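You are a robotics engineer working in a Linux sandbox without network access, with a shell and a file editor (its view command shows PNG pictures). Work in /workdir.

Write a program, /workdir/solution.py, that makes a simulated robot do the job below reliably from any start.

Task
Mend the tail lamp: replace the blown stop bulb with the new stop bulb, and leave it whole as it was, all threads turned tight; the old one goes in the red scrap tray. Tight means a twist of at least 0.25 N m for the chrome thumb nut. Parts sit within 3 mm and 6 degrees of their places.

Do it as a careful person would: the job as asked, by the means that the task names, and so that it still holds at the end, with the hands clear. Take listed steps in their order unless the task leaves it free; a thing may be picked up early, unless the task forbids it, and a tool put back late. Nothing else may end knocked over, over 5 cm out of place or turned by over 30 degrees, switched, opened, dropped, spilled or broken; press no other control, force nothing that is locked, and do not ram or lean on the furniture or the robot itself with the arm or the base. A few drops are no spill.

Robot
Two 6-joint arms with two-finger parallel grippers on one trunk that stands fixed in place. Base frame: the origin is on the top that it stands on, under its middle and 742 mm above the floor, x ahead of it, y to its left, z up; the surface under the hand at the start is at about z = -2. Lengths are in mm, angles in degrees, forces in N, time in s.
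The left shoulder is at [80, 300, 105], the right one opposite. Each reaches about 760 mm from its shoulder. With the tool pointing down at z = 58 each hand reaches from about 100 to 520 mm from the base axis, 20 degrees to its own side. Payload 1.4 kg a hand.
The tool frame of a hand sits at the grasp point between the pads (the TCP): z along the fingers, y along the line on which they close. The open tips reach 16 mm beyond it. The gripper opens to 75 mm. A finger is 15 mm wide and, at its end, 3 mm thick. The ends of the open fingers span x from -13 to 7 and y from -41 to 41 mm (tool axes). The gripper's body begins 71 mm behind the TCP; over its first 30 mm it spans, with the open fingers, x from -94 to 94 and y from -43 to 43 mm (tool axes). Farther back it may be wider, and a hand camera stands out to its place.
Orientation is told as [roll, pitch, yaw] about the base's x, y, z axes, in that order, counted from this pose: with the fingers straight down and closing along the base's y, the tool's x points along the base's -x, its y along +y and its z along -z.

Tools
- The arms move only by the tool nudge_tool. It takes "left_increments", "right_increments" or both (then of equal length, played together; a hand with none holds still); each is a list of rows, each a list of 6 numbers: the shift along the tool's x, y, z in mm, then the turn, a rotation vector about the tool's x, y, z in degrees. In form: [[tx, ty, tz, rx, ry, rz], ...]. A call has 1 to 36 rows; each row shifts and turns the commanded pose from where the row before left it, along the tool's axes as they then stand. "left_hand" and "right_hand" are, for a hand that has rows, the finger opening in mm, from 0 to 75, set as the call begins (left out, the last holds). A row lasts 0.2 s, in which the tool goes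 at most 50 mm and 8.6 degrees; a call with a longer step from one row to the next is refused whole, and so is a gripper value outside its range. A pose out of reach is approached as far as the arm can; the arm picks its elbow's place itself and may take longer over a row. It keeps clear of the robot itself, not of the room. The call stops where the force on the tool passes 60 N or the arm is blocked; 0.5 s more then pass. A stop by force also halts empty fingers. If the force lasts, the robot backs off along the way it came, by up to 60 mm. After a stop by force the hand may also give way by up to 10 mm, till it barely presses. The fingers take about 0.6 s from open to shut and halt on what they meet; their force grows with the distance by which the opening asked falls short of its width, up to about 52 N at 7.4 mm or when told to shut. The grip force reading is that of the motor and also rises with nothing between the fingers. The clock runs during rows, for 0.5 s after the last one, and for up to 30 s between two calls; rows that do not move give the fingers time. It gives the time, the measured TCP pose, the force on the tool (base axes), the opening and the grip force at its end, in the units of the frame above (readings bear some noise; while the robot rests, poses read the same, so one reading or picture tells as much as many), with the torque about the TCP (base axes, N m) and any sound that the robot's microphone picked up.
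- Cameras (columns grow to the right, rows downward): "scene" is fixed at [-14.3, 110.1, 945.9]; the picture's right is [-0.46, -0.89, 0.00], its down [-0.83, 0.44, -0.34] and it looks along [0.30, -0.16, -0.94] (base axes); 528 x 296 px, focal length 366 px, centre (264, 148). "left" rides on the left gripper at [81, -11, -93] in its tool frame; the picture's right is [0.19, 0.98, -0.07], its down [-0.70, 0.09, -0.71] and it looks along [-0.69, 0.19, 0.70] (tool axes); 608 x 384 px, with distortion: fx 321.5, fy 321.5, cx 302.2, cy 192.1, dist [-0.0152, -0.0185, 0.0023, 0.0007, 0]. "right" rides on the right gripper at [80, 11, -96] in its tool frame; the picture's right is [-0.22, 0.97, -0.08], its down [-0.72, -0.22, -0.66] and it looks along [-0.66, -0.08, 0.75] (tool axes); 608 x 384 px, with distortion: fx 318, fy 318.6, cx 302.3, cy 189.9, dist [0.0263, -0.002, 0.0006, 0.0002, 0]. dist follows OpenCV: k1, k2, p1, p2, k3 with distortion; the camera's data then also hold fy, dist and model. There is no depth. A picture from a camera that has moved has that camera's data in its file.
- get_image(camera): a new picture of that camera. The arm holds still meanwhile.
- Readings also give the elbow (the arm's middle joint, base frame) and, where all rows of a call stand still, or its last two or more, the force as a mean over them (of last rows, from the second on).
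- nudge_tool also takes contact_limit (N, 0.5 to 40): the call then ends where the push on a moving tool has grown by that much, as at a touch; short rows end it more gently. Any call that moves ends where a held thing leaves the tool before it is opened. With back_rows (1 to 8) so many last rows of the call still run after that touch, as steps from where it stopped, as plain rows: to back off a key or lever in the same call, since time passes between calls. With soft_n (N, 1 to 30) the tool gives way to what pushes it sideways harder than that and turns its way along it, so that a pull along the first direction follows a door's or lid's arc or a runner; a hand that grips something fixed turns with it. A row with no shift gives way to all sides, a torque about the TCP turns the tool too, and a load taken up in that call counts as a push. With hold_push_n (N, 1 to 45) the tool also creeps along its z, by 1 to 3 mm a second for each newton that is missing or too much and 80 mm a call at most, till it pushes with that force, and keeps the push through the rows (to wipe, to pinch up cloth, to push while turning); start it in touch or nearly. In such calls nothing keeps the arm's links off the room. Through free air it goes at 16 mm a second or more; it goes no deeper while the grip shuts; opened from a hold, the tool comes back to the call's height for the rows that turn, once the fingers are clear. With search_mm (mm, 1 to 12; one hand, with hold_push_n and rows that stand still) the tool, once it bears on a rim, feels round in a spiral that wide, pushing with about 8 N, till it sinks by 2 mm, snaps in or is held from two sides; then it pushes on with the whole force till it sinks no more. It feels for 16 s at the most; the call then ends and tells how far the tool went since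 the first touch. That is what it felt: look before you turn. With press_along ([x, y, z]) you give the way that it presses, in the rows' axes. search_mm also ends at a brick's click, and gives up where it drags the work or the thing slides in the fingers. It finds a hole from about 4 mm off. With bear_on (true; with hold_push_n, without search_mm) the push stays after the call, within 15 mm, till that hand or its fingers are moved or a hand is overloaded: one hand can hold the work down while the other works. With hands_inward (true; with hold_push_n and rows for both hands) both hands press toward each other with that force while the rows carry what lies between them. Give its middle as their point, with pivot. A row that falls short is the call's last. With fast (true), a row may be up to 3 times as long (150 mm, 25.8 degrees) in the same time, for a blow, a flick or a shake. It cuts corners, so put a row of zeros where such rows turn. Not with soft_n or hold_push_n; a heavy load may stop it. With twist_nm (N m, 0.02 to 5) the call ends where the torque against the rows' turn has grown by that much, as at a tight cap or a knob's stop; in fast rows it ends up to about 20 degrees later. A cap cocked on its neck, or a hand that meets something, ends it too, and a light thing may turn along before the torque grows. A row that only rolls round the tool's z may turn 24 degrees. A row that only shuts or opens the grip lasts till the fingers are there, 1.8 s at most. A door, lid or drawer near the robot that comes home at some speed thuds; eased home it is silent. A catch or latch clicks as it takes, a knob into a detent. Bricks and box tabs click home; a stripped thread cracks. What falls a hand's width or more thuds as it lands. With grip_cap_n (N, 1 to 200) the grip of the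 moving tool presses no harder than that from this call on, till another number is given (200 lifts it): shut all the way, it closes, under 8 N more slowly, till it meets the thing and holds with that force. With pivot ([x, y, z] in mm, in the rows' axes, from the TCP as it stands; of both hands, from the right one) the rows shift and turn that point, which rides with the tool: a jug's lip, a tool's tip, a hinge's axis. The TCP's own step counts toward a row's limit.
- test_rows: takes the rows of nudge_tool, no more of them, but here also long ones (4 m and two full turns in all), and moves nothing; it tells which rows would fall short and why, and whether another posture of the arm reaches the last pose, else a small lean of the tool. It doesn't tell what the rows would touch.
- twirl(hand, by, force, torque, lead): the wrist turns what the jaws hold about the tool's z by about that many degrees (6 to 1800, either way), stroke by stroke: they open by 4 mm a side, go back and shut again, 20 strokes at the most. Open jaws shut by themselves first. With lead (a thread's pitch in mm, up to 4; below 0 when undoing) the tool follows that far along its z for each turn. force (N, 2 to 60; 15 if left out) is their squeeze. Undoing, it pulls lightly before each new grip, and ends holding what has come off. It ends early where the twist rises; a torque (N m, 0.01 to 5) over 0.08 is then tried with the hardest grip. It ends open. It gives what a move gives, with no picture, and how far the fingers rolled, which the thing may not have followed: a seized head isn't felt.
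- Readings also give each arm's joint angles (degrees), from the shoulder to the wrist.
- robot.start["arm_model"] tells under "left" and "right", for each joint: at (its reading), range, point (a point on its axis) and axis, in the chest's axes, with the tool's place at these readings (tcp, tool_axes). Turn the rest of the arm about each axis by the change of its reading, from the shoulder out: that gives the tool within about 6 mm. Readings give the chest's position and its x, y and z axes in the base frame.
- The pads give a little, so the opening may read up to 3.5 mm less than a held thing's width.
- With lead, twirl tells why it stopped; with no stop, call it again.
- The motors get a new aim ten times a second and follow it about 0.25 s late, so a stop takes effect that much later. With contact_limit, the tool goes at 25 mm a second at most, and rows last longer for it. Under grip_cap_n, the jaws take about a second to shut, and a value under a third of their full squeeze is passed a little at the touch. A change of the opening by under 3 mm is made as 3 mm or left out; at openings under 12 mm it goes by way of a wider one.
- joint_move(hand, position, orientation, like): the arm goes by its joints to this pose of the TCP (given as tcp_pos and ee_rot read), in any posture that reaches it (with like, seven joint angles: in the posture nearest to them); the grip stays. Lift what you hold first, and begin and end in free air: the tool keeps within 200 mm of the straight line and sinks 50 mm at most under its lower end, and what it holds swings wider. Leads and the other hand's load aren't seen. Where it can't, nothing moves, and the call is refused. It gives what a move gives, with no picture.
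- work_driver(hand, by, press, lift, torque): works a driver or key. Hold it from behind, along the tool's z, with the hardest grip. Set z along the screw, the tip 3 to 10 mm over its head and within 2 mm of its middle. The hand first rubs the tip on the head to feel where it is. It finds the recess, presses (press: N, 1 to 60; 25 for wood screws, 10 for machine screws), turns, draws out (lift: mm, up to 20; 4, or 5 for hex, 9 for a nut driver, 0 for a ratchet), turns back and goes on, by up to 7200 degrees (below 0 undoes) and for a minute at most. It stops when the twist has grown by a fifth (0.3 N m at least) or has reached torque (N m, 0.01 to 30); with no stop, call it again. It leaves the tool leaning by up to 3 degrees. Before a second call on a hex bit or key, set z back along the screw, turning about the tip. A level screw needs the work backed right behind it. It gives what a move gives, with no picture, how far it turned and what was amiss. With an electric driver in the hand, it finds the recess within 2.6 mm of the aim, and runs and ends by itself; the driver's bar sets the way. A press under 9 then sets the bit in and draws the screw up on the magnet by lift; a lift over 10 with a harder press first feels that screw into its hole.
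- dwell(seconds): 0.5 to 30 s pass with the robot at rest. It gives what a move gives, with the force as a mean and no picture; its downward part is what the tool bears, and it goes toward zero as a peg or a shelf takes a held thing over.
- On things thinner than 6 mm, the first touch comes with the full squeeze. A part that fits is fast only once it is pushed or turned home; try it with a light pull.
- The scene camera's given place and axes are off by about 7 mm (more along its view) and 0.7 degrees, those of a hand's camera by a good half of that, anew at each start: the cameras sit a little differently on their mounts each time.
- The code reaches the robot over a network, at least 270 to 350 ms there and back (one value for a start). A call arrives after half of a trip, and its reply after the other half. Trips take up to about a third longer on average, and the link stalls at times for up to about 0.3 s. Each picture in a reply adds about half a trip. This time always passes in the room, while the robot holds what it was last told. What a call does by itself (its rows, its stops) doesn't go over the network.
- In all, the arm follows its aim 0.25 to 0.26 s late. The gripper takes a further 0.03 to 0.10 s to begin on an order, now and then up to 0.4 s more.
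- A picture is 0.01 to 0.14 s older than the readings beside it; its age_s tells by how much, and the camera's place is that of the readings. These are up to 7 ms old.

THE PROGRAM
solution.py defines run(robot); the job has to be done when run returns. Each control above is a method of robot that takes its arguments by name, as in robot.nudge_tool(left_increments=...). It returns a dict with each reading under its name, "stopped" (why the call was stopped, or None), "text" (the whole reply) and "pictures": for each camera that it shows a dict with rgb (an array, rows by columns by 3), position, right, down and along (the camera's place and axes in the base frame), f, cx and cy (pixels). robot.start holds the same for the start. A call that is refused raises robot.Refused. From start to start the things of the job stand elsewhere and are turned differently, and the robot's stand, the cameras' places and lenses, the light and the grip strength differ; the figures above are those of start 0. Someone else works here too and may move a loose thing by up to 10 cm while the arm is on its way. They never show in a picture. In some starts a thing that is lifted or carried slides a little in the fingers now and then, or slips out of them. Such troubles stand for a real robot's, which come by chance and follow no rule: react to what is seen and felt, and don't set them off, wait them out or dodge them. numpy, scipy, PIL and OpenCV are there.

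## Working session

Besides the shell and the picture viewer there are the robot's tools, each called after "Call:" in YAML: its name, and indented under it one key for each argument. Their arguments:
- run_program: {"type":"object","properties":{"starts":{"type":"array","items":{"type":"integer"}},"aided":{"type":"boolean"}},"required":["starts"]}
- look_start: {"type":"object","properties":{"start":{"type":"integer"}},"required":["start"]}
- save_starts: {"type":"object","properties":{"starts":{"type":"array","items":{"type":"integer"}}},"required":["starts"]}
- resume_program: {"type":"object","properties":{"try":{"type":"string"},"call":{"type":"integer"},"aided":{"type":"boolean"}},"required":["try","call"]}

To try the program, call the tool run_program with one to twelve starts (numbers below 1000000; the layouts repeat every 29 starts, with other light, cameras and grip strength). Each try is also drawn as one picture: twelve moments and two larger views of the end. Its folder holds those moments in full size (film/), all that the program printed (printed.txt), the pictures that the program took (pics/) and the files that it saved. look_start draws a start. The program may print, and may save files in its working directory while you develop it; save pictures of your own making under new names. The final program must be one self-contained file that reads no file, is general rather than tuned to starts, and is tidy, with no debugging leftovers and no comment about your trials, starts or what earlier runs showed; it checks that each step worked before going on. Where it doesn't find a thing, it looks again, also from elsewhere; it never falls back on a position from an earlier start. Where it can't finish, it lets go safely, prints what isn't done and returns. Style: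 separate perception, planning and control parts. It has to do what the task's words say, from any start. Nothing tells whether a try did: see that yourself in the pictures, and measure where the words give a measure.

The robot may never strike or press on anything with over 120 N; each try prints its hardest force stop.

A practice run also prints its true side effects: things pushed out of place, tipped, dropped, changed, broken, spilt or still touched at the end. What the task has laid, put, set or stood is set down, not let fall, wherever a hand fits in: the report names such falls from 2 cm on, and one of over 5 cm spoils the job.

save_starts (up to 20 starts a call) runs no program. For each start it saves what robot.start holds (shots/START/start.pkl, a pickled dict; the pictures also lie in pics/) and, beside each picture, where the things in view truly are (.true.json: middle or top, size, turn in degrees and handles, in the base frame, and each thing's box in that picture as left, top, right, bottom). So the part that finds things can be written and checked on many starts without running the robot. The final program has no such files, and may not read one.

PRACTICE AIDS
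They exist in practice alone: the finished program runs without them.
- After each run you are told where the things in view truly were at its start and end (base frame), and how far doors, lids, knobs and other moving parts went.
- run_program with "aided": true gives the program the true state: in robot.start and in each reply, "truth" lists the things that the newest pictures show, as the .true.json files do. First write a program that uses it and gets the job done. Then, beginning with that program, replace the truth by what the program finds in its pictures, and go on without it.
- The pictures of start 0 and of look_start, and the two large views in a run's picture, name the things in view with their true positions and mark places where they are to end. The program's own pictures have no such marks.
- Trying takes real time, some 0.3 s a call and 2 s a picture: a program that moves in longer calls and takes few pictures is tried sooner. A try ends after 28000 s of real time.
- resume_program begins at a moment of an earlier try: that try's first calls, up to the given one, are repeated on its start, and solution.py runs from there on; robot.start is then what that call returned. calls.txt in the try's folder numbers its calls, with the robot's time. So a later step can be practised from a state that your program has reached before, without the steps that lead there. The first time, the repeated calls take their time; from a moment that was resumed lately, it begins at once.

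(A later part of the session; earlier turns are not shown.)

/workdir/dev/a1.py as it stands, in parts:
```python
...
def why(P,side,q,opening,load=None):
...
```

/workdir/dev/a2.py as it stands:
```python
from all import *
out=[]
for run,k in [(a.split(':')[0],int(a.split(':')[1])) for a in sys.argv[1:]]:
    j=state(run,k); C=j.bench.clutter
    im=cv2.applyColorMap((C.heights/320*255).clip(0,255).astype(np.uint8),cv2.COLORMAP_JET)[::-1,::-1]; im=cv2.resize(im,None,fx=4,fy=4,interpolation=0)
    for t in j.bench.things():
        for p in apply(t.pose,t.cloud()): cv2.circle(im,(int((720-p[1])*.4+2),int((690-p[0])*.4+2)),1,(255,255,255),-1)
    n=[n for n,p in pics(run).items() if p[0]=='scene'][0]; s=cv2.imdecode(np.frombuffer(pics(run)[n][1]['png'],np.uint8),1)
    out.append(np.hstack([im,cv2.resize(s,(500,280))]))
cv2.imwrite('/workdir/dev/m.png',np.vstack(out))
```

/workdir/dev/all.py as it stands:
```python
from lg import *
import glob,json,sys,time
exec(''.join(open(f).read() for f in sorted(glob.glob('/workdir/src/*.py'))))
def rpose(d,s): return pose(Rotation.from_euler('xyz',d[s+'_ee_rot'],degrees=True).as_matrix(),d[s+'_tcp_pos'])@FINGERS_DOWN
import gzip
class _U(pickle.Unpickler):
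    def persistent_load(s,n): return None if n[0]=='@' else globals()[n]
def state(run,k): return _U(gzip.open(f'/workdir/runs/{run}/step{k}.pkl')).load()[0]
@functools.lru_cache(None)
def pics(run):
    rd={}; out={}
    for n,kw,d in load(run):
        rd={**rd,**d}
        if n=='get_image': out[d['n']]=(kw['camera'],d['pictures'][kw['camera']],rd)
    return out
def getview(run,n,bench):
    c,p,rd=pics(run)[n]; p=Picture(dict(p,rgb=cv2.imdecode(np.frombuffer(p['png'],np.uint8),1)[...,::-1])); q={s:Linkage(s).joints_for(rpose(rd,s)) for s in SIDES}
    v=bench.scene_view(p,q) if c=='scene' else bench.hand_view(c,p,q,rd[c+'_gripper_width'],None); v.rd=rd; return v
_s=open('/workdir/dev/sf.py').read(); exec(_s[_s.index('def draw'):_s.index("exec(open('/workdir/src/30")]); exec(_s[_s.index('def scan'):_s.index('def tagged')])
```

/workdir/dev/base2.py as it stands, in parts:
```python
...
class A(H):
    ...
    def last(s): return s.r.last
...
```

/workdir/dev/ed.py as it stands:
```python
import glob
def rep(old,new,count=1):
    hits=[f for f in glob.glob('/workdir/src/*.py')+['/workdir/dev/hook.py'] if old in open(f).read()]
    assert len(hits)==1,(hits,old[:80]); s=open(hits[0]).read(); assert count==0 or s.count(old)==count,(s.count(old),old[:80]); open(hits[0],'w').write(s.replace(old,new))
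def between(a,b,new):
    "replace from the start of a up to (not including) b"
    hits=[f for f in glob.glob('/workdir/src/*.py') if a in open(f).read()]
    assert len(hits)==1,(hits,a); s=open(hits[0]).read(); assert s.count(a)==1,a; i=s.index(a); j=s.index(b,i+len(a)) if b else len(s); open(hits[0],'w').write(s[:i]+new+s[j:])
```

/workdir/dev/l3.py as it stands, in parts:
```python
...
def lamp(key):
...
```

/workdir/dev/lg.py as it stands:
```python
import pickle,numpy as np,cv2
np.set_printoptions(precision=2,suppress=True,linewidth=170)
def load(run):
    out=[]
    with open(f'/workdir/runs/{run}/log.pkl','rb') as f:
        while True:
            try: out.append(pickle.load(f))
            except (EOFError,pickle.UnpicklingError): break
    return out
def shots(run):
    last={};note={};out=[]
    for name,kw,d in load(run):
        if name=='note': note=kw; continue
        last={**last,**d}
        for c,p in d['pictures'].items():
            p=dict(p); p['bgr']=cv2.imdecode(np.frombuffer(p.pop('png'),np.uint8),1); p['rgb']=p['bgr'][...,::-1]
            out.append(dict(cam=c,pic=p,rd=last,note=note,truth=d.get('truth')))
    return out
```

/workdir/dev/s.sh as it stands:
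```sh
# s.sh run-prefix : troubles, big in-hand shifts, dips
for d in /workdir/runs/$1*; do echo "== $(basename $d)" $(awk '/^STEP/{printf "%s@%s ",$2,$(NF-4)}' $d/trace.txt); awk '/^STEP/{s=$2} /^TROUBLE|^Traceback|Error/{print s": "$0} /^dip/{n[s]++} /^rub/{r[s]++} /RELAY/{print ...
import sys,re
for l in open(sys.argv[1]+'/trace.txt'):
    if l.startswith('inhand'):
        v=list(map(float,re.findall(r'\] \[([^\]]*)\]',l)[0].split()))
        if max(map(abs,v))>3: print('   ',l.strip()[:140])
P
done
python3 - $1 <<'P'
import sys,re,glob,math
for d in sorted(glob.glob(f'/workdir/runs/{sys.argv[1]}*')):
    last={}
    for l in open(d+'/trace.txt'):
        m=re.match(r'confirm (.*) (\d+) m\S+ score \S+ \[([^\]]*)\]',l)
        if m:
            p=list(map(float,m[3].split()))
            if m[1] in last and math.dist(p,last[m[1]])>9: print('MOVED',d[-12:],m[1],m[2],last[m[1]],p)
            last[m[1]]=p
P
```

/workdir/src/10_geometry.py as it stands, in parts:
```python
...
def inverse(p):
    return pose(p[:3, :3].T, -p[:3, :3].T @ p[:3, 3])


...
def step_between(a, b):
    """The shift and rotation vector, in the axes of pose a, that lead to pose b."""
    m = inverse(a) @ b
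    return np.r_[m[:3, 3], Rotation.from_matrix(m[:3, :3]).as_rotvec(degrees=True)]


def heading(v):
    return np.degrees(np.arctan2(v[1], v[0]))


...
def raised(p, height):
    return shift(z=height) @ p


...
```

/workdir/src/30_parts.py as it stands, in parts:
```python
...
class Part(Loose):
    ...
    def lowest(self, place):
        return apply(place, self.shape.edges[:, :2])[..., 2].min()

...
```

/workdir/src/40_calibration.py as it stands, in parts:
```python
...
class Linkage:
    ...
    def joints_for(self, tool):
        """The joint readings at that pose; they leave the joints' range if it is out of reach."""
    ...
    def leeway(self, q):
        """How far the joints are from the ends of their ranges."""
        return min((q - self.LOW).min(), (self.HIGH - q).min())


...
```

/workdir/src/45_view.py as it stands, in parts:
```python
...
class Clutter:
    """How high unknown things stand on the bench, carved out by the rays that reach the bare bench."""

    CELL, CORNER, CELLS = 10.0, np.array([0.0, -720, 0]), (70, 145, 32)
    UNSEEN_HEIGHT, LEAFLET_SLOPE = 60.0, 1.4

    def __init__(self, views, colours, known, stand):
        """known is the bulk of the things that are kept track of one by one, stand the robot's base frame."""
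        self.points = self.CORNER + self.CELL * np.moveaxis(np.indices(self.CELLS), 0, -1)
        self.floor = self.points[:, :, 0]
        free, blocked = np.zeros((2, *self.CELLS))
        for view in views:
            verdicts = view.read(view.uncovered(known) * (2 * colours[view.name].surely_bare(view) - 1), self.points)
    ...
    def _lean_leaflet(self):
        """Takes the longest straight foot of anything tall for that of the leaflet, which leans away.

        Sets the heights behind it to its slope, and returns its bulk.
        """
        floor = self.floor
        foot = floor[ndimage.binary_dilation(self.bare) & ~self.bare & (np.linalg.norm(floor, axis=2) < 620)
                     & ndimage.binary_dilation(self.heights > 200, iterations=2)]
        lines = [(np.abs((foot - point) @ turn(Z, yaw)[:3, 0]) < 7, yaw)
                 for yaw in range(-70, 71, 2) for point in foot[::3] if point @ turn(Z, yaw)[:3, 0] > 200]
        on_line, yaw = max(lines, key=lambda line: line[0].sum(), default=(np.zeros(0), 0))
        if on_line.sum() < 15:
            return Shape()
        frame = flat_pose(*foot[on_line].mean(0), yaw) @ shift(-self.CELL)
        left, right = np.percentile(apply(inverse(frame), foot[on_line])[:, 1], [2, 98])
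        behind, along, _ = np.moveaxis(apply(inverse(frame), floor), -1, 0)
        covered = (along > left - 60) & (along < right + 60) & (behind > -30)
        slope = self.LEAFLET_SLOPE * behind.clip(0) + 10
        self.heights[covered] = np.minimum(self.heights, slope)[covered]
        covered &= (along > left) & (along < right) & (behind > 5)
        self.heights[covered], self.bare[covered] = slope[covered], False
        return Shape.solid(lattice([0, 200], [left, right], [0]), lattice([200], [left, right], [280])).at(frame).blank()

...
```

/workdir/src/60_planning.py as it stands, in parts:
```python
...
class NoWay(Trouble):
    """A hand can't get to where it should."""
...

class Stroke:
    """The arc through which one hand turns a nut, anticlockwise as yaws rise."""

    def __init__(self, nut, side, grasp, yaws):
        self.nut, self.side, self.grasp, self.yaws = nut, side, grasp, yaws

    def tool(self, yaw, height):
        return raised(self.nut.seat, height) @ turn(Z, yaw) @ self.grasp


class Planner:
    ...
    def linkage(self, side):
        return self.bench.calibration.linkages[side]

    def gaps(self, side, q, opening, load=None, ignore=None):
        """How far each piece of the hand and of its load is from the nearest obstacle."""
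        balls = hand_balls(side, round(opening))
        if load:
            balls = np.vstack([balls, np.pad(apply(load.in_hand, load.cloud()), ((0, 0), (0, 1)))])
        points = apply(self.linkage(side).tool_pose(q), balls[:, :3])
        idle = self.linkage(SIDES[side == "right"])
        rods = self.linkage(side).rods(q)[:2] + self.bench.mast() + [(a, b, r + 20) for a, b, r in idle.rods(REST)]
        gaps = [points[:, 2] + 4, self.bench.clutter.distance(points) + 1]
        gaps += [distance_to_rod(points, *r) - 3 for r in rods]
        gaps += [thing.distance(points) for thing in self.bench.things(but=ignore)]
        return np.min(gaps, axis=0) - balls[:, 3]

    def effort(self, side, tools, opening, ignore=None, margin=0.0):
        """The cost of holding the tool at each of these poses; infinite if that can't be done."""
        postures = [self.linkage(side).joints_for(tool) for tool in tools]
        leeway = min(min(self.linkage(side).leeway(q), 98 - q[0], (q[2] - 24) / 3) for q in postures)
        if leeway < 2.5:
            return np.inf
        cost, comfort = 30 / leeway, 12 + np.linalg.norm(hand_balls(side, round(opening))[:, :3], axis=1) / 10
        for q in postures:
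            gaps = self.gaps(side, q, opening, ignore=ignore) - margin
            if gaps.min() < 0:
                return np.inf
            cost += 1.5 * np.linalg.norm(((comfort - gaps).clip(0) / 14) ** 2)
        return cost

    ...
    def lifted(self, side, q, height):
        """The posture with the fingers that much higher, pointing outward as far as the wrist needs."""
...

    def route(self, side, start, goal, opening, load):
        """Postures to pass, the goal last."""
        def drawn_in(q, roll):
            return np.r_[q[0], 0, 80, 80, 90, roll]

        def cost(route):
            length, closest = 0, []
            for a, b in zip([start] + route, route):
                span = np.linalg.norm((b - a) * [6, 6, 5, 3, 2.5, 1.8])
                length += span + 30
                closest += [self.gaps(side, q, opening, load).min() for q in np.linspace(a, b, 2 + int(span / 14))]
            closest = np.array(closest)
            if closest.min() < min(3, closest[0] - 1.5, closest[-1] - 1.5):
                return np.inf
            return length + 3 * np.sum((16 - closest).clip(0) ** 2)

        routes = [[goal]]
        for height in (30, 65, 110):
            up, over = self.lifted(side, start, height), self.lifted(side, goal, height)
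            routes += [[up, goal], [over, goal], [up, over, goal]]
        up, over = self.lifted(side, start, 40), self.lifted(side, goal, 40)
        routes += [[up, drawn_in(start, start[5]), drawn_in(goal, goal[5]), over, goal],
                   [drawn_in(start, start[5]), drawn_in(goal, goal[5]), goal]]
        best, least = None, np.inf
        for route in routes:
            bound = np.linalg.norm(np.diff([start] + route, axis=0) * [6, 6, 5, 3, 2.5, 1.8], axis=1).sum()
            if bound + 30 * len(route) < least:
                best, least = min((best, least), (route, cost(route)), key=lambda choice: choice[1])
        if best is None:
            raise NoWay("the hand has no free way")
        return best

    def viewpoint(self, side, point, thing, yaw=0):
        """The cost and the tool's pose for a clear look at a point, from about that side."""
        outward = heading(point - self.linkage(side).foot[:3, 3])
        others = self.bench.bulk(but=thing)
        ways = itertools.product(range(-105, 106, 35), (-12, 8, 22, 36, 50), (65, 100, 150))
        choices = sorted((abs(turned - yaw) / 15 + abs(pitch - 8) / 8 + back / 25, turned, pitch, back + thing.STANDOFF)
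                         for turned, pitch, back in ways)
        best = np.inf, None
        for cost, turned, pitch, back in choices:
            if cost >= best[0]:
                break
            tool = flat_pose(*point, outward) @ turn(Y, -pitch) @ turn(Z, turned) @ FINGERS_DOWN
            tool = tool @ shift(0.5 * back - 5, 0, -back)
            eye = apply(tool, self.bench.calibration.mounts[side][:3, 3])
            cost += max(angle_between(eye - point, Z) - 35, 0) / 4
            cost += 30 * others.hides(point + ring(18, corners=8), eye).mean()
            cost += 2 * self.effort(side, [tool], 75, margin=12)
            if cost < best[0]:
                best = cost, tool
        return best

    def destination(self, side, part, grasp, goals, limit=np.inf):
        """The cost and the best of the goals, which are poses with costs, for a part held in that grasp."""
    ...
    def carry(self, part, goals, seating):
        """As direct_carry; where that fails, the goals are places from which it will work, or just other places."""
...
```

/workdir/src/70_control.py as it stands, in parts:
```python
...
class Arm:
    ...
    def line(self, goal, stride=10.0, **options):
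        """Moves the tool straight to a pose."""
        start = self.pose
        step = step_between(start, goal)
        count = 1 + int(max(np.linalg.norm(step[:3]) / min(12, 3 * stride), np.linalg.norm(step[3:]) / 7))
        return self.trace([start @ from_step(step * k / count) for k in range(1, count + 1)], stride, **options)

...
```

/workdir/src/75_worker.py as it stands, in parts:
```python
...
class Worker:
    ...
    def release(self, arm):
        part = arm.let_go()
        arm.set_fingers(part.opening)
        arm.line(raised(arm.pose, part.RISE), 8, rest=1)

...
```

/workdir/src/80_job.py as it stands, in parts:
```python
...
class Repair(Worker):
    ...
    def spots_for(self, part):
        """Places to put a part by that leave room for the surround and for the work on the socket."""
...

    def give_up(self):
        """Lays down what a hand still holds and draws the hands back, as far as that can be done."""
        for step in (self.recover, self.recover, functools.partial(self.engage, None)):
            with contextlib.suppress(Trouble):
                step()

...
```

View /workdir/dev/m.png

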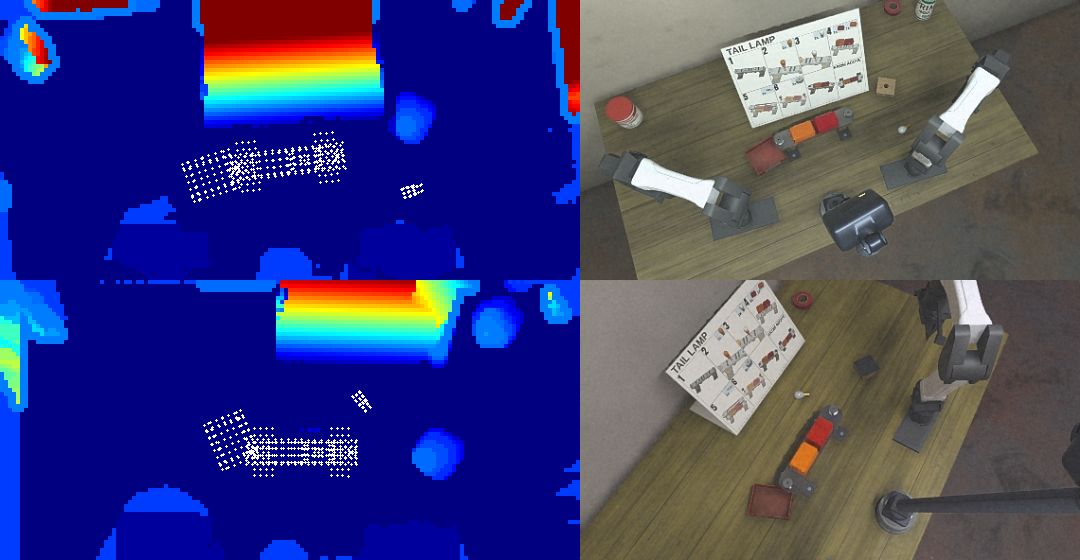

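Call:
run_program:
  starts: [133,134,135,136,137,138]
  aided: true

```text
start 133: the program ran to its end; ended at 645 s after 193 calls; force stops 0; side effects: tl rim is still touched; picture: runs/030_start133/film.png
truly, at the start (base frame, mm): amber tail lens middle [217.0, 36.0, 64.0], turned -93.0 degrees; red tail lens middle [213.0, -45.0, 64.0], turned -93.0 degrees; chrome lamp surround middle [215.0, -4.0, 52.0], turned -93.0 degrees; new stop bulb middle [287.0, -119.0, 5.0], turned 2.0 degrees; chrome thumb nut middle [221.0, 113.0, 66.0], turned -164.0 degrees; chrome thumb nut middle [209.0, -121.0, 64.0], turned -93.0 degrees; red scrap tray inside top [217.0, 188.0, -2.0], turned 82.0 degrees; spares block middle [199.0, -315.0, 24.0], turned 126.0 degrees; red scrap tray middle [217.0, 188.0, 7.0], turned 82.0 degrees; tail lamp leaflet middle [430.0, -9.0, 118.0], turned -92.0 degrees; insulating tape roll middle [516.0, -547.0, 4.0], turned -41.0 degrees; bearing grease tub middle [544.0, 578.0, 36.0], turned -86.0 degrees; primer aerosol middle [502.0, -642.0, 87.0], turned -72.0 degrees
truly, at the end (base frame, mm): amber tail lens middle [217.0, 36.0, 64.0], turned -93.0 degrees; red tail lens middle [213.0, -45.0, 64.0], turned -93.0 degrees; chrome lamp surround middle [168.0, -447.0, 160.0], turned 124.0 degrees; new stop bulb middle [287.0, -119.0, 5.0], turned 2.0 degrees; chrome thumb nut middle [259.0, 304.0, 2.0], turned 141.0 degrees; chrome thumb nut middle [266.0, -214.0, 2.0], turned -63.0 degrees; red scrap tray inside top [217.0, 188.0, -2.0], turned 82.0 degrees; spares block middle [199.0, -315.0, 24.0], turned 126.0 degrees; red scrap tray middle [217.0, 188.0, 7.0], turned 82.0 degrees; primer aerosol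 middle [502.0, -642.0, 87.0], turned -72.0 degrees; insulating tape roll middle [516.0, -547.0, 4.0], turned -41.0 degrees; bearing grease tub middle [544.0, 578.0, 36.0], turned -86.0 degrees
Not done: take off the surround, and what follows it (the surround can't be brought to its place as it is held).

start 134: the program ran to its end; ended at 1648 s after 604 calls; force stops 0; side effects: none; picture: runs/030_start134/film.png
truly, at the start (base frame, mm): amber tail lens middle [262.0, 98.0, 57.0], turned -95.0 degrees; red tail lens middle [256.0, 23.0, 57.0], turned -95.0 degrees; chrome lamp surround middle [259.0, 60.0, 46.0], turned -95.0 degrees; new stop bulb middle [325.0, -187.0, 1.0], turned -20.0 degrees; chrome thumb nut middle [269.0, 170.0, 59.0], turned -175.0 degrees; chrome thumb nut middle [249.0, -49.0, 59.0], turned 149.0 degrees; red scrap tray inside top [285.0, 251.0, -5.0], turned 138.0 degrees; red scrap tray middle [285.0, 251.0, 4.0], turned 138.0 degrees; spares block middle [239.0, -246.0, 3.0], turned -80.0 degrees; tail lamp leaflet middle [522.0, -57.0, 118.0], turned -105.0 degrees; insulating tape roll middle [540.0, -444.0, 1.0], turned -84.0 degrees; primer aerosol middle [492.0, -586.0, 86.0], turned -54.0 degrees; bearing grease tub middle [614.0, 614.0, 31.0], turned -65.0 degrees
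truly, at the end (base frame, mm): amber tail lens middle [262.0, 98.0, 57.0], turned -95.0 degrees; red tail lens middle [256.0, 23.0, 57.0], turned -95.0 degrees; chrome lamp surround middle [259.0, 61.0, 46.0], turned -95.0 degrees; chrome thumb nut middle [269.0, 170.0, 57.0], turned -123.0 degrees; chrome thumb nut middle [249.0, -49.0, 57.0], turned 159.0 degrees; blown stop bulb middle [273.0, 256.0, 6.0], turned 23.0 degrees; red scrap tray inside top [285.0, 251.0, -5.0], turned 138.0 degrees; spares block middle [239.0, -246.0, 3.0], turned -80.0 degrees; red scrap tray middle [285.0, 251.0, 4.0], turned 138.0 degrees; primer aerosol middle [492.0, -586.0, 86.0], turned -54.0 degrees; insulating tape roll middle [540.0, -444.0, 1.0], turned -84.0 degrees

start 135: the simulator could not run this start; take another

start 136: the program ran to its end; ended at 1500 s after 550 calls; force stops 0; side effects: none; picture: runs/030_start136/film.png
truly, at the start (base frame, mm): amber tail lens middle [286.0, 184.0, 67.0], turned -97.0 degrees; red tail lens middle [277.0, 106.0, 67.0], turned -97.0 degrees; chrome lamp surround middle [281.0, 145.0, 55.0], turned -97.0 degrees; new stop bulb middle [298.0, -77.0, 9.0], turned -23.0 degrees; chrome thumb nut middle [294.0, 257.0, 68.0], turned -100.0 degrees; chrome thumb nut middle [268.0, 32.0, 67.0], turned -97.0 degrees; red scrap tray inside top [281.0, 343.0, 3.0], turned 42.0 degrees; tail lamp leaflet middle [538.0, 221.0, 135.0], turned -78.0 degrees; red scrap tray middle [281.0, 343.0, 12.0], turned 42.0 degrees; insulating tape roll middle [507.0, -363.0, 9.0], turned -143.0 degrees; spares block middle [246.0, -190.0, 11.0], turned -88.0 degrees; primer aerosol middle [527.0, -518.0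, 94.0], turned -132.0 degrees; bearing grease tub middle [640.0, 656.0, 39.0], turned -27.0 degrees
truly, at the end (base frame, mm): amber tail lens middle [285.0, 183.0, 67.0], turned -96.0 degrees; red tail lens middle [276.0, 106.0, 67.0], turned -96.0 degrees; chrome lamp surround middle [281.0, 145.0, 55.0], turned -96.0 degrees; chrome thumb nut middle [294.0, 257.0, 67.0], turned 162.0 degrees; chrome thumb nut middle [268.0, 32.0, 67.0], turned 156.0 degrees; blown stop bulb middle [283.0, 351.0, 14.0], turned 40.0 degrees; red scrap tray inside top [285.0, 343.0, 3.0], turned 42.0 degrees; red scrap tray middle [285.0, 343.0, 12.0], turned 42.0 degrees; spares block middle [246.0, -190.0, 11.0], turned -88.0 degrees; primer aerosol middle [527.0, -518.0, 94.0], turned -132.0 degrees; insulating tape roll middle [507.0, -363.0, 9.0], turned -143.0 degrees; tail lamp leaflet middle [538.0, 221.0, 135.0], turned -78.0 degrees

start 137: the program ran to its end; ended at 1566 s after 547 calls; force stops 0; side effects: none; picture: runs/030_start137/film.png
truly, at the start (base frame, mm): amber tail lens middle [328.0, 123.0, 57.0], turned -98.0 degrees; red tail lens middle [318.0, 49.0, 57.0], turned -98.0 degrees; chrome lamp surround middle [323.0, 86.0, 46.0], turned -98.0 degrees; new stop bulb middle [176.0, -155.0, 2.0], turned -7.0 degrees; chrome thumb nut middle [337.0, 193.0, 58.0], turned 143.0 degrees; chrome thumb nut middle [309.0, -21.0, 59.0], turned 167.0 degrees; red scrap tray inside top [278.0, 275.0, -4.0], turned -9.0 degrees; red scrap tray middle [278.0, 275.0, 5.0], turned -9.0 degrees; spares block middle [292.0, -228.0, 4.0], turned -56.0 degrees; insulating tape roll middle [558.0, -426.0, 3.0], turned 138.0 degrees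; tail lamp leaflet middle [578.0, 8.0, 123.0], turned -85.0 degrees
truly, at the end (base frame, mm): amber tail lens middle [328.0, 123.0, 57.0], turned -98.0 degrees; red tail lens middle [319.0, 49.0, 57.0], turned -97.0 degrees; chrome lamp surround middle [323.0, 87.0, 46.0], turned -97.0 degrees; chrome thumb nut middle [337.0, 193.0, 57.0], turned 99.0 degrees; chrome thumb nut middle [309.0, -21.0, 57.0], turned 9.0 degrees; blown stop bulb middle [279.0, 283.0, 6.0], turned 160.0 degrees; red scrap tray inside top [278.0, 275.0, -4.0], turned -9.0 degrees; red scrap tray middle [278.0, 275.0, 5.0], turned -9.0 degrees; spares block middle [292.0, -228.0, 4.0], turned -55.0 degrees; insulating tape roll middle [558.0, -426.0, 3.0], turned 138.0 degrees

start 138: the program ran to its end; ended at 1526 s after 589 calls; force stops 0; side effects: none; picture: runs/030_start138/film.png
truly, at the start (base frame, mm): amber tail lens middle [253.0, -90.0, 66.0], turned -55.0 degrees; red tail lens middle [302.0, -161.0, 66.0], turned -55.0 degrees; chrome lamp surround middle [278.0, -126.0, 54.0], turned -55.0 degrees; new stop bulb middle [259.0, -415.0, 4.0], turned 161.0 degrees; chrome thumb nut middle [207.0, -23.0, 69.0], turned 118.0 degrees; chrome thumb nut middle [348.0, -228.0, 67.0], turned -55.0 degrees; spares block middle [470.0, -321.0, 25.0], turned -27.0 degrees; red scrap tray middle [109.0, 138.0, 5.0], turned -64.0 degrees; tail lamp leaflet middle [512.0, -6.0, 128.0], turned -45.0 degrees; bearing grease tub middle [216.0, 589.0, 36.0], turned -63.0 degrees; insulating tape roll middle [785.0, -354.0, 2.0], turned 143.0 degrees
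truly, at the end (base frame, mm): amber tail lens middle [254.0, -91.0, 66.0], turned -55.0 degrees; red tail lens middle [302.0, -161.0, 66.0], turned 125.0 degrees; chrome lamp surround middle [279.0, -126.0, 54.0], turned 125.0 degrees; chrome thumb nut middle [348.0, -228.0, 67.0], turned 23.0 degrees; bearing grease tub middle [216.0, 589.0, 36.0], turned -63.0 degrees; spares block middle [470.0, -321.0, 25.0], turned -27.0 degrees
```

```bash
cd /workdir; sh dev/s.sh 030 | grep -v '^    inhand' | cut -c1-170
```

```text
== 030_start133 0@0 1@40 2@94 3@176
3: TROUBLE 190 the hand has no free way
3: TROUBLE 190 the hand has no free way
3: TROUBLE 190 the hand has no free way
3: TROUBLE 190 the hand has no free way
3: TROUBLE 190 the hand has no free way
3: TROUBLE 190 the hand has no free way
3: TROUBLE 190 the hand has no free way
3: TROUBLE 190 the hand has no free way
3: TROUBLE 190 the surround can't be brought to its place as it is held
3: TROUBLE 190 the hand has no free way
3: TROUBLE 190 the hand has no free way
3: TROUBLE 190 the hand has no free way
3: TROUBLE 190 the hand has no free way
3: TROUBLE 190 the hand has no free way
3: TROUBLE 190 the hand has no free way
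3: TROUBLE 190 the hand has no free way
3: TROUBLE 190 the hand has no free way
3: TROUBLE 190 the surround can't be brought to its place as it is held
3: TROUBLE 190 the hand has no free way
3: TROUBLE 190 the hand has no free way
3: TROUBLE 190 the hand has no free way
3: TROUBLE 190 the hand has no free way
3: TROUBLE 190 the hand has no free way
3: TROUBLE 190 the hand has no free way
3: TROUBLE 190 the hand has no free way
3: TROUBLE 190 the hand has no free way
3: TROUBLE 190 the surround can't be brought to its place as it is held
3: TROUBLE 190 the hand has no free way
3: TROUBLE 190 the hand has no free way
3: TROUBLE 190 the hand has no free way
3: TROUBLE 190 the hand has no free way
3: TROUBLE 190 the hand has no free way
3: TROUBLE 190 the hand has no free way
3: TROUBLE 190 the hand has no free way
3: TROUBLE 190 the hand has no free way
3: TROUBLE 190 the surround can't be brought to its place as it is held
3: TROUBLE 190 the hand has no free way
3: TROUBLE 190 the hand has no free way
3: TROUBLE 190 the hand has no free way
3: TROUBLE 190 the hand has no free way
3: TROUBLE 190 the hand has no free way
3: TROUBLE 190 the hand has no free way
3: TROUBLE 190 the hand has no free way
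3: TROUBLE 190 the hand has no free way
3: TROUBLE 190 the surround can't be brought to its place as it is held
3: TROUBLE 190 the hand has no free way
3: TROUBLE 190 the hand has no free way
3: TROUBLE 190 the hand has no free way
3: TROUBLE 190 the hand has no free way
3: TROUBLE 190 the hand has no free way
3: TROUBLE 190 the hand has no free way
3: TROUBLE 190 the hand has no free way
3: TROUBLE 190 the hand has no free way
3: TROUBLE 190 the surround can't be brought to its place as it is held
3: TROUBLE 190 the hand has no free way
3: TROUBLE 190 the hand has no free way
3: TROUBLE 190 the hand has no free way
3: TROUBLE 190 the hand has no free way
3: TROUBLE 190 the hand has no free way
3: TROUBLE 190 the hand has no free way
3: TROUBLE 190 the hand has no free way
3: TROUBLE 190 the hand has no free way
3: TROUBLE 190 the surround can't be brought to its place as it is held

== 030_start134 0@0 1@36 2@89 3@150 4@172 5@193 6@218 7@294 8@329 9@363 10@491 11@603
6: RELAY
9: TROUBLE 370 the nut at the red end is no longer where it was
dips6=1/1 dips7=1/ dips8=1/1 dips9=2/2 dips10=1/1 
== 030_start136 0@0 1@37 2@92 3@159 4@177 5@202 6@227 7@296 8@329 9@357 10@454 11@549
6: RELAY
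dips6=1/ dips7=1/1 dips8=1/1 dips9=1/1 dips10=1/ 
== 030_start137 0@0 1@38 2@97 3@148 4@170 5@188 6@213 7@311 8@342 9@373 10@460 11@546
6: RELAY
dips6=3/3 dips7=1/ dips8=1/1 dips9=1/1 dips10=1/ 
== 030_start138 0@0 1@31 2@88 3@160 4@182 5@207 6@233 7@304 8@336 9@376 10@486 11@587
0: TROUBLE 26 the hand has no free way
0: TROUBLE 26 the hand has no free way
0: TROUBLE 26 the hand has no free way
6: RELAY
dips6=1/ dips7=1/ dips8=1/ dips9=2/1 dips10=1/1 
MOVED 030_start134 new bulb 240 [303.5, -191.3, 11.1] [327.3, -290.4, 11.5]
MOVED 030_start134 nut at the red end 372 [241.8, -121.6, 0.0] [304.8, -122.3, -0.5]
MOVED 030_start136 new bulb 252 [294.8, -73.7, 10.9] [179.7, 131.8, 11.3]
MOVED 030_start137 new bulb 233 [171.9, -161.4, 10.3] [302.0, -153.0, 6.8]
MOVED 030_start138 new bulb 255 [279.2, -422.7, 15.3] [212.5, -463.2, 15.8]
MOVED 030_start138 surround 339 [401.0, -429.3, 1.1] [422.4, -513.3, 1.3]
```

```bash
cd /workdir; sed -i "s/ \$d\/trace.txt | cut -c1-150;/ \$d\/trace.txt | cut -c1-150 | awk '!s[\$0]++';/" dev/s.sh; ls runs/030_start135 2>/dev/null; awk '/^STEP 3/,/TROUBLE/' runs/030_start133/trace.txt | cut -c1-190; tail -4 runs/030_start133/trace.txt | cut -c1-150; cd dev; python3 a2.py 030_start133:3; cp m.png m2.png; python3 o.py 030_start133 2 1 540x340 184:- 190:-; python3 -c "
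import cv2,numpy as np; cv2.imwrite('m.png',np.vstack([cv2.imread('m2.png'),cv2.imread('m.png')]))"
```

```text
STEP 3 take off the surround call 176 t 571.3 cpu 77
carry surround right 15.7 direct [202.  -18.1  71.1] tilt 0.0 yaw 86.3 4.2 s
  #177 nudge right=4 right_hand=74.73 t=579.3 [ 263.2 -211.9  112.8] [  2.8  -0.7 -62.5] [ 0.8  0.7 -0.8] w 74.2 0.0 
  #178 nudge right=20 right_hand=74.73 t=584.1 [211.4   2.8 119.8] [-0.3 -3.9 87.2] [-0.6 -2.  -0.7] w 74.2 0.1 
  #179 get_i camera=right 
sight 179 right m0.71/405 play [ 0.08 -0.1   0.54  0.5  -0.34  0.  ] size 264.7 z 3.9
  #180 nudge right=3 t=587.1 [210.8   3.9 116.8] [ 0.9 -3.3 87.9] [-0.6 -2.5 -1.1] w 74.2 0.0 
  #181 nudge right=2 t=588.4 [210.1   5.4 115.4] [ 1.2 -2.9 87.7] [-0.8 -4.3 -2.3] w 74.2 0.0 
  settled [ 0.27 -0.51 -0.05  0.17 -0.24  0.  ]
  #182 nudge contact_limit=10 right=10 t=591.4 [210.5   6.9  71.4] [ 1.  -3.3 87.6] [0.8 0.2 2.1] w 74.2 0.1 
  #183 nudge right=2 t=592.6 [210.    4.9  67.8] [ 1.1 -3.  87.8] [ 0.2 -0.6  0. ] w 74.2 0.2 
  #184 nudge right=3 t=594.0 [209.5   4.2  68. ] [ 1.2 -2.7 87.8] [-0.7 -2.6 -0.4] w 74.2 0.1 
  #185 nudge right=3 t=595.4 [209.9   5.1  68.1] [ 1.  -2.8 87.9] [-1.  -3.1 -1.2] w 74.2 0.0 
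  #186 nudge right=2 t=596.6 [210.6   6.1  68.6] [ 1.2 -3.1 87.8] [-0.9 -1.4 -0.9] w 74.2 0.1 
  settled [ 0.47  0.13 -0.89  0.18 -0.04  0.1 ]
  #187 nudge grip_cap_n=40.0 right=4 right_hand=0.0 t=598.8 [210.5   6.8  68.8] [ 1.2 -3.1 87.8] [-0.5 -2.1  1. ] w 58.1 35.0 
  #188 nudge right=14 t=602.5 [210.1   5.5 108.2] [ 1.5 -2.3 88. ] [ 0.1 -0.1 -2.3] w 58.1 34.9 
  #189 nudge right=1 t=603.5 [210.9   7.2 115.1] [ 1.2 -3.1 87.5] [ 0.7  2.1 -0.9] w 58.1 34.9 
  #190 get_i camera=right 
sight 190 right m0.59/300 play [ 0.19  0.29 -0.37 -0.42  0.02 -0.22] size 264.7 z 4.1
inhand surround [(0.76, 331), (0.77, 330)] [-0.62 -0.11 -0.38 -0.06 -0.09 -0.27]  ERR [-0.4 -0.9  1.4] ttilt 0
TROUBLE 190 the hand has no free way
  #191 nudge right=7 t=636.2 [196.4 -36.2 232.5] [ -7.4 -18.4  88.5] [ 0.5  0.8 -0.2] w 58.1 35.0 
  #192 nudge right=29 t=642.9 [ 224.8 -539.1  226.6] [ -0.1 -19.1 -54.8] [ 1.7 -2.   0.5] w 58.1 34.9 
  #193 nudge right=8 t=645.3 [ 165.2 -452.   174.5] [  0.1  -7.  -54.7] [ 3.  -4.   1.3] w 58.1 34.8 >> the right upper arm leant on something, up to 
END 193Traceback (most recent call last):
  File "/workdir/dev/o.py", line 10, in <module>
    s,*c=s.split('@'); n,*k=s.split(':'); n=int(n); im=cv2.imdecode(np.frombuffer(P[n],np.uint8),1); im=cv2.resize((255*(im/255)**.8).astype(np.uint8),None,fx=sc,fy=sc,interpolation=cv2.INTER_CUBIC if sc>1 else cv2.INTER_AREA)
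                                                                                  ~^^^
KeyError: 184
```

View /workdir/dev/m.png

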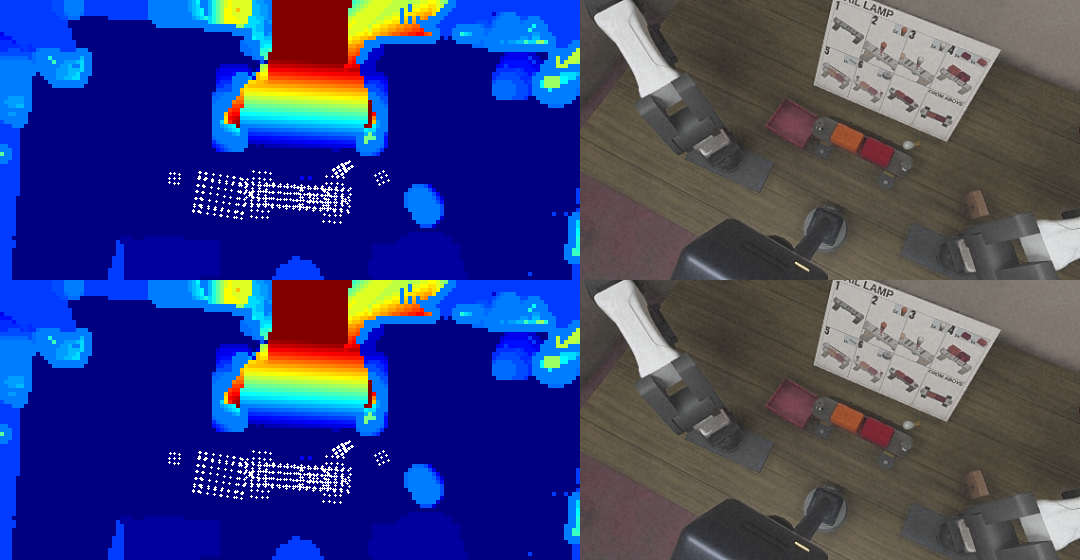

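```bash
cd /workdir; grep -h -o '>>.*' runs/0[23]*/trace.txt | sed 's/[0-9.]\+/N/g' | sort | uniq -c | sort -rn | cut -c1-220| head -12; grep '#193' runs/030_start133/trace.txt | cut -c100-; sed -n '1,74p' src/40_calibration.py; cd dev; cat > c1.py <<'E'
from a1 import *
j=state('030_start133',3); P=j.planner; p=j.bench.lamp.surround; sp=j.spots_for(p); c=P.carry(p,sp,False); p.in_hand=inverse(c.grasp); p.seated=False; L=P.linkage(c.side)
q0=L.joints_for(raised(c.start@c.grasp,p.RISE)); print(q0,why(P,c.side,q0,58,p))
for _ in range(3):
    g=P.destination(c.side,p,c.grasp,sp)[1]; q=L.joints_for(raised(g@c.grasp,p.RISE)); print('goal',g[:3,3],heading(g[:3,0]),q)
    for h in (65,110):
        R=[q0,P.lifted(c.side,q0,h),P.lifted(c.side,q,h),q]
        print(h,[min((why(P,c.side,x,58,p) for x in np.linspace(a,b,20)),key=lambda w:w[1]) for a,b in zip(R,R[1:])][1])
    sp=[s for s in sp if np.linalg.norm(step_between(s[0],g))>28]
E
python3 c1.py
```

```text
     91 >> stopped in row N (right hand): the force on the tool changed by as much as was asked; the commanded pose now lies on the row's line, as far along as the tool got
     68 >> stopped in row N (left hand): the force on the tool changed by as much as was asked; the commanded pose now lies on the row's line, as far along as the tool got
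     42 >> stopped in row N (left hand): the torque grew by the amount asked; the commanded pose is now the measured one
     30 >> stopped in row N (right hand): the torque grew by the amount asked; the commanded pose is now the measured one
     21 >> heard: pop
     20 >> heard: snap
      2 >> stopped in row N (left hand): the held thing left the tool; the commanded pose is now the measured one
      1 >> the right upper arm leant on something, up to N N
      1 >> stopped in row N (right hand): the held thing left the tool; the commanded pose is now the measured one
      1 >> right hand out of reach, approached as far as the arm can: row N (row N: the arm would meet the robot's body; short by N mm and N degrees)
8 >> the right upper arm leant on something, up to 5 N
# ======================================================================
# Perception: where the hands truly are
# ======================================================================

SIDES = ("right", "left")


class Linkage:
    """One arm's kinematics, with the errors between its motors and its fingertips."""

    LINKS = np.array([264.04, 252.2, 74.0])
    ELBOW_BEND = 13.77
    SHOULDER_OUT = 20.0
    TCP = np.array([44.0, 0.0, 166.3])
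    LOW = np.array([-148.0, -88, 2, -88, 2, -118])
    HIGH = np.array([173.0, 118, 175, 88, 178, 118])
    # Likely size of the errors: joint zeros, sag of three joints, the foot's place, the tool's place.
    SPREAD = np.array([1.5, 1.8, 1.8, 2.2, 1.8, 3.2, 0.1, 0.25, 0.6,
                       2, 2, 2, 0.3, 0.3, 0.01, 0.8, 0.5, 0.8, 0.2, 0.2, 0.2])

    def __init__(self, side, errors=np.zeros(len(SPREAD)), stand=np.eye(4)):
        self.side, self.errors = side, errors
        self.sense = 1 if side == "right" else -1
        self.foot = stand @ shift(60, -300 * self.sense, 105) @ from_step(errors[9:15])
        self.tool = FINGERS_DOWN @ shift(*self.TCP) @ from_step(errors[15:])

    def leans(self, q):
        return np.radians(np.cumsum(q[1:4]) - [0, self.ELBOW_BEND, 0])

    def deviation(self, q):
        loads = np.cumsum((np.sin(self.leans(q)) * [9, 6, 1.2] - [0, 6, 0])[::-1])[::-1]
        return self.errors[:6] + np.r_[0, self.errors[6:9] * loads, 0, 0]

    def tool_pose(self, q):
        q = q + self.deviation(q)
        leans = self.leans(q)
        wrist = shift(self.SHOULDER_OUT + self.LINKS @ np.sin(leans), 0, self.LINKS @ np.cos(leans))
        return (self.foot @ turn(Z, self.sense * q[0]) @ wrist @ turn(Y, q[1:4].sum() - 180)
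                @ turn(X, self.sense * (90 - q[4])) @ turn(Z, -self.sense * q[5]) @ self.tool)

    def rods(self, q):
        """The column, upper arm, forearm and hand, each as two ends and a radius."""
        leans = self.leans(q + self.deviation(q))
        links = self.LINKS[:, None] * np.c_[np.sin(leans), np.zeros(3), np.cos(leans)]
        points = np.cumsum([[0, 0, -105], [self.SHOULDER_OUT, 0, 105], links[0], links[1], 2.6 * links[2]], axis=0)
        points = apply(self.foot @ turn(Z, self.sense * (q[0] + self.errors[0])), points)
        return list(zip(points, points[1:], (47, 42, 42, 65)))

    def joints_for(self, tool):
        """The joint readings at that pose; they leave the joints' range if it is out of reach."""
        wrist = inverse(self.foot) @ tool @ inverse(self.tool)
        swing = heading(wrist[:3, 3])
        m = turn(Z, -swing) @ wrist
        lean = np.pi + np.arctan2(m[0, 2], m[2, 2])
        upper, fore, last = self.LINKS
        out, up = m[0, 3] - self.SHOULDER_OUT - last * np.sin(lean), m[2, 3] - last * np.cos(lean)
        bend = np.arccos(np.clip((out ** 2 + up ** 2 - upper ** 2 - fore ** 2) / (2 * upper * fore), -1, 1))
        shoulder = np.degrees(np.arctan2(out, up) - np.arctan2(fore * np.sin(bend), upper + fore * np.cos(bend)))
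        elbow = np.degrees(bend) + self.ELBOW_BEND if bend > 0.25 else -90.0
        true = np.array([self.sense * swing, shoulder, elbow, np.degrees(lean) - shoulder - elbow,
                         90 + self.sense * np.degrees(np.arcsin(np.clip(m[1, 2], -1, 1))),
                         -self.sense * np.degrees(np.arctan2(m[1, 0], m[1, 1]))])
        return true - self.deviation(true - self.deviation(true))

    def leeway(self, q):
        """How far the joints are from the ends of their ranges."""
        return min((q - self.LOW).min(), (self.HIGH - q).min())


def camera_mount(picture, tool, opening):
    """A hand camera's pose in the tool's axes, from where it sees the fingers."""
    stated = inverse(tool) @ picture.stated
    spread = spread_about(stated, [2.4, 2.4, 5, 0.25, 0.25, 0.25])
    return inverse(Fit(picture, finger_outline(opening), inverse(stated), spread).place)
[ 65.7  21.1  81.3  74.4  88.3 -22. ] ('amber lens', np.float64(11.0), array([-78.4, -23.4,  17.5,   0. ]), array([230.4,  58.6,  99.6]))
goal [ 410. -320.    0.] -3.65152356341757 [-1.3 29.2 82.3 65.6 88.6  1.1]
65 ('clutter', np.float64(-36.8), array([ -44.,    0., -166.,   36.]), array([ 427.3, -203.2,  310.4]))
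110 ('clutter', np.float64(-31.9), array([ -44.,    0., -166.,   36.]), array([ 409.4, -208.1,  358.8]))
goal [ 290. -400.    0.] 41.34847643658243 [-12.1   2.8 116.7  57.9  88.6 -54.8]
65 ('clutter', np.float64(-23.1), array([-72., -21., -93.,  22.]), array([ 380. , -187.1,  250.2]))
110 ('clutter', np.float64(-18.0), array([-72., -21., -93.,  22.]), array([ 372.2, -189.7,  296.7]))
goal [ 320. -400.    0.] 41.34847643658243 [-10.9   9.  109.8  58.7  88.6 -53.6]
65 ('clutter', np.float64(-24.1), array([-44., -21., -93.,  22.]), array([ 380.3, -201.9,  247.6]))
110 ('clutter', np.float64(-22.2), array([-72., -21., -93.,  22.]), array([ 392.6, -203.8,  292. ]))
```

```bash
cd /workdir/dev && cat > e1.py <<'E'
from ed import *
between('    def route(self, side, start, goal, opening, load):','    def viewpoint(','''    def route(self, side, start, goal, opening, load):
        """Postures to pass, the goal last."""
        def gap(q):
            return self.gaps(side, q, opening, load).min()

        def leg_cost(a, b):
            cost = way_length([a, b])
            for room in map(gap, np.linspace(a, b, int(cost / 14))):
                if room < needed:
                    return np.inf
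                cost += 3 * max(16 - room, 0) ** 2
            return cost

        def cheapest(routes):
            best, least = None, np.inf
            for route in routes:
                if way_length([start] + route) < least:
                    cost = sum(map(leg_cost, [start] + route, route))
                    best, least = (route, cost) if cost < least else (best, least)
            return best

        needed = min(3, gap(start) - 1.5, gap(goal) - 1.5)
        best = (cheapest(self.plain_routes(side, start, goal))
                or cheapest(itertools.islice(self.detours(side, start, goal, leg_cost), 12)))
        if best is None:
            raise NoWay("the hand has no free way")
        return best

    def plain_routes(self, side, start, goal):
        """Straight, over the top, or with the arm drawn in."""
        yield [goal]
        for height in (30, 65, 110):
            up, over = self.lifted(side, start, height), self.lifted(side, goal, height)
            yield from ([up, goal], [over, goal], [up, over, goal])
        drawn_in = [np.r_[q[0], 0, 80, 80, 90, q[5]] for q in (start, goal)]
        yield [self.lifted(side, start, 40), *drawn_in, self.lifted(side, goal, 40), goal]
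        yield [*drawn_in, goal]

    def detours(self, side, start, goal, leg_cost):
        """Routes through random postures, which are linked up from both ends."""
        rng, trees = np.random.default_rng(0), ([[start]], [[goal]])
        up, over = self.lifted(side, start, 40), self.lifted(side, goal, 40)
        postures = up + rng.uniform(-0.1, 1.1, (400, 1)) * (over - up) + rng.normal(0, [6, 14, 16, 14, 12, 35], (400, 6))
        for q in [up, over, *postures]:
            if self.leeway(side, q) > 1 and q[1] > -25 and leg_cost(q, q) < 400:
                nearest = [sorted(tree, key=lambda way: way_length([way[-1], q]))[:3] for tree in trees]
                links = [next((way for way in sorted(ways, key=len) if leg_cost(q, way[-1]) < np.inf), None)
                         for ways in nearest]
                for tree, link in zip(trees, links):
                    tree += [link + [q]] if link else []
                if all(links):
                    yield links[0][1:] + [q] + links[1][::-1]

''')
rep('''        leeway = min(min(self.linkage(side).leeway(q), 98 - q[0], (q[2] - 24) / 3) for q in postures)
''','''        leeway = min(self.leeway(side, q) for q in postures)
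''')
rep('''    def gaps(self, side, q, opening, load=None, ignore=None):
''','''    def leeway(self, side, q):
        """How far a posture is from the joints' limits, from swinging into the mast and from a stretched elbow."""
        return min(self.linkage(side).leeway(q), 98 - q[0], (q[2] - 24) / 3)

    def gaps(self, side, q, opening, load=None, ignore=None):
''')
rep('''class Stroke:
''','''def way_length(postures):
    """About how many millimetres a hand goes through these postures, with a surcharge for each stop."""
    return np.sum(np.linalg.norm(np.diff(postures, axis=0) * [6, 6, 5, 3, 2.5, 1.8], axis=1) + 30)


class Stroke:
''')
rep('''        covered = (along > left - 60) & (along < right + 60) & (behind > -30)
        slope = self.LEAFLET_SLOPE * behind.clip(0) + 10
        self.heights[covered] = np.minimum(self.heights, slope)[covered]
        covered &= (along > left) & (along < right) & (behind > 5)
''','''        beyond, slope = np.maximum(left - along, along - right), self.LEAFLET_SLOPE * behind.clip(0) + 10
        covered = (beyond < max(60, self.LEAFLET_WIDTH + left - right)) & (behind > -30)
        self.heights[covered] = np.minimum(self.heights, slope + 45 * (beyond > 60))[covered]
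        covered = (beyond < 0) & (behind > 5)
''')
rep("UNSEEN_HEIGHT, LEAFLET_SLOPE = 60.0, 1.4","UNSEEN_HEIGHT, LEAFLET_SLOPE, LEAFLET_WIDTH = 60.0, 1.4, 400.0")
rep('''    def give_up(self):
        """Lays down what a hand still holds and draws the hands back, as far as that can be done."""
        for step in (self.recover, self.recover, functools.partial(self.engage, None)):
''','''    def unload(self):
        """Lowers what a hand holds onto whatever is under it."""
        arm = self.busy
        if arm and arm.load:
            place = arm.pose @ arm.load.in_hand
            bottom = raised(arm.pose, -arm.load.lowest(place))
            for _ in range(3):
                arm.line(bottom, 3, contact_limit=4)
            self.release(arm)

    def give_up(self):
        """Lays down what a hand still holds and draws the hands back, as far as that can be done."""
        for step in (self.recover, self.recover, self.unload, functools.partial(self.engage, None)):
''')
E
python3 e1.py; cat > c1.py <<'E'
from a1 import *
j=state('030_start133',3); P=j.planner; p=j.bench.lamp.surround; sp=j.spots_for(p); c=P.carry(p,sp,False); p.in_hand=inverse(c.grasp); p.seated=False; L=P.linkage(c.side)
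q0=L.joints_for(raised(c.start@c.grasp,p.RISE))
for _ in range(4):
    g=P.destination(c.side,p,c.grasp,sp)[1]; q=L.joints_for(raised(g@c.grasp,p.RISE)); t=time.time()
    try: R=[q0]+P.route(c.side,q0,q,58,p); print(np.array(R).round(),[min((why(P,c.side,x,58,p) for x in np.linspace(a,b,30)),key=lambda w:w[1])[:2] for a,b in zip(R,R[1:])])
    except NoWay: print('no')
    print(time.time()-t); sp=[s for s in sp if np.linalg.norm(step_between(s[0],g))>28]
E
python3 c1.py; cat h6.py; python3 - <<'E'
import glob,json,numpy as np
S={}
for f in glob.glob('/workdir/shots/*/pics/*scene.true.json'):
    d=json.load(open(f)); d=d if isinstance(d,list) else d.get('things',d)
    for t in d:
        if 'leaf' in t['name'] or 'block' in t['name']: S.setdefault(t['name'],[]).append(t['size'])
for k in S: print(k,np.min(S[k],0),np.max(S[k],0))
E
```

```text
no
4.723210334777832
[[ 66.  21.  81.  74.  88. -22.]
 [ 30. -16.  89.  84.  72. -27.]
 [  5. -22.  96.  83.  87. -13.]
 [ -8.   9. 110.  59.  87. -43.]
 [-12.   3. 117.  58.  89. -55.]] [('amber lens', np.float64(11.0)), ('clutter', np.float64(15.2)), ('upper', np.float64(20.3)), ('clutter', np.float64(31.1))]
2.6384832859039307
[[ 66.  21.  81.  74.  88. -22.]
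 [ 60.  16.  73.  84.  64.  15.]
 [ 63.   6.  65.  78.  65.  -5.]
 [ 53. -15. 103.  86.  66.   4.]
 [  6. -16.  89.  84.  87. -12.]
 [ -2.   3.  96.  54.  96. -47.]
 [-11.   9. 110.  59.  89. -54.]] [('amber lens', np.float64(11.0)), ('mast1', np.float64(39.3)), ('upper', np.float64(20.6)), ('clutter', np.float64(9.5)), ('clutter', np.float64(19.2)), ('clutter', np.float64(45.4))]
7.348872661590576
[[ 66.  21.  81.  74.  88. -22.]
 [ 18. -20.  93.  84.  73.  52.]
 [-48.  -6. 115.  39. 101.  86.]
 [-33.  -5. 124.  58.  89.  90.]] [('amber lens', np.float64(11.0)), ('clutter', np.float64(9.9)), ('clutter', np.float64(39.5))]
2.4616148471832275
from all import *
from all import _U
np.set_printoptions(suppress=True,precision=0,linewidth=200)
out=[]
for run in sorted(glob.glob('/workdir/runs/'+sys.argv[1]+'_*')):
    run=run.split('/')[-1]; j,_,n1,G=_U(gzip.open(f'/workdir/runs/{run}/step1.pkl')).load(); b=j.bench
    t=next(t for _,_,d in load(run) for t in d.get('truth') or [] if 'block' in t['name'])
    s=t['size']; F=G@flat_pose(*t['centre'],t['yaw']); c=apply(F,lattice(*[(-s/2,s/2) for s in ((s[2],s[0],s[0]) if t['tilt'] else s)])); c2=apply(F,lattice(*[(-s/2,s/2) for s in ((s[0],s[2],s[0]) if t['tilt'] else s)]))
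    V=[getview(run,n,b) for n in pics(run) if n<=n1]; b.map_clutter(V); C=b.clutter
    if C.distance(c2).max()<C.distance(c).max(): c=c2
    print(run,t['tilt'],C.distance(c).round(),'room',C.room(c).max().round())
    im=cv2.applyColorMap((np.sqrt(C.heights/320)*255).clip(0,255).astype(np.uint8),cv2.COLORMAP_JET)[::-1,::-1]; im=cv2.resize(im,None,fx=3,fy=3,interpolation=0)
    for p in np.vstack([apply(t.pose,t.cloud()) for t in b.things()]+[c]): cv2.circle(im,(int((720-p[1])*.3+1),int((690-p[0])*.3+1)),0,(255,255,255),-1)
    out.append(im); pics.cache_clear()
if len(out)%2: out.append(out[0]*0)
cv2.imwrite('/workdir/dev/m.png',np.vstack([np.hstack(out[i:i+2]) for i in range(0,len(out),2)]))
tail lamp leaflet [391. 179. 247.] [452. 207. 286.]
spares block [56. 56. 22.] [65. 65. 26.]
```

```bash
cd /workdir/dev && sed -i 's/60.0, 1.4, 400.0/60.0, 1.4, 430.0/' ../src/45_view.py && python3 h6.py '030'
```

```text
030_start133 90 [-5. -5. -5. -5. -5. -5. -5. -5.] room 0.0
030_start134 0 [-5. -5. -5. -5. -5. -5. -5. -5.] room 0.0
030_start136 0 [16. 16. 25. 25. -5. -5. -5. -5.] room 30.0
030_start137 0 [118. 118. 174. 174. 133. 133. 174. 175.] room 160.0
030_start138 90 [-5. -5. -5. -5. -5. -5. -5. -5.] room 0.0
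```

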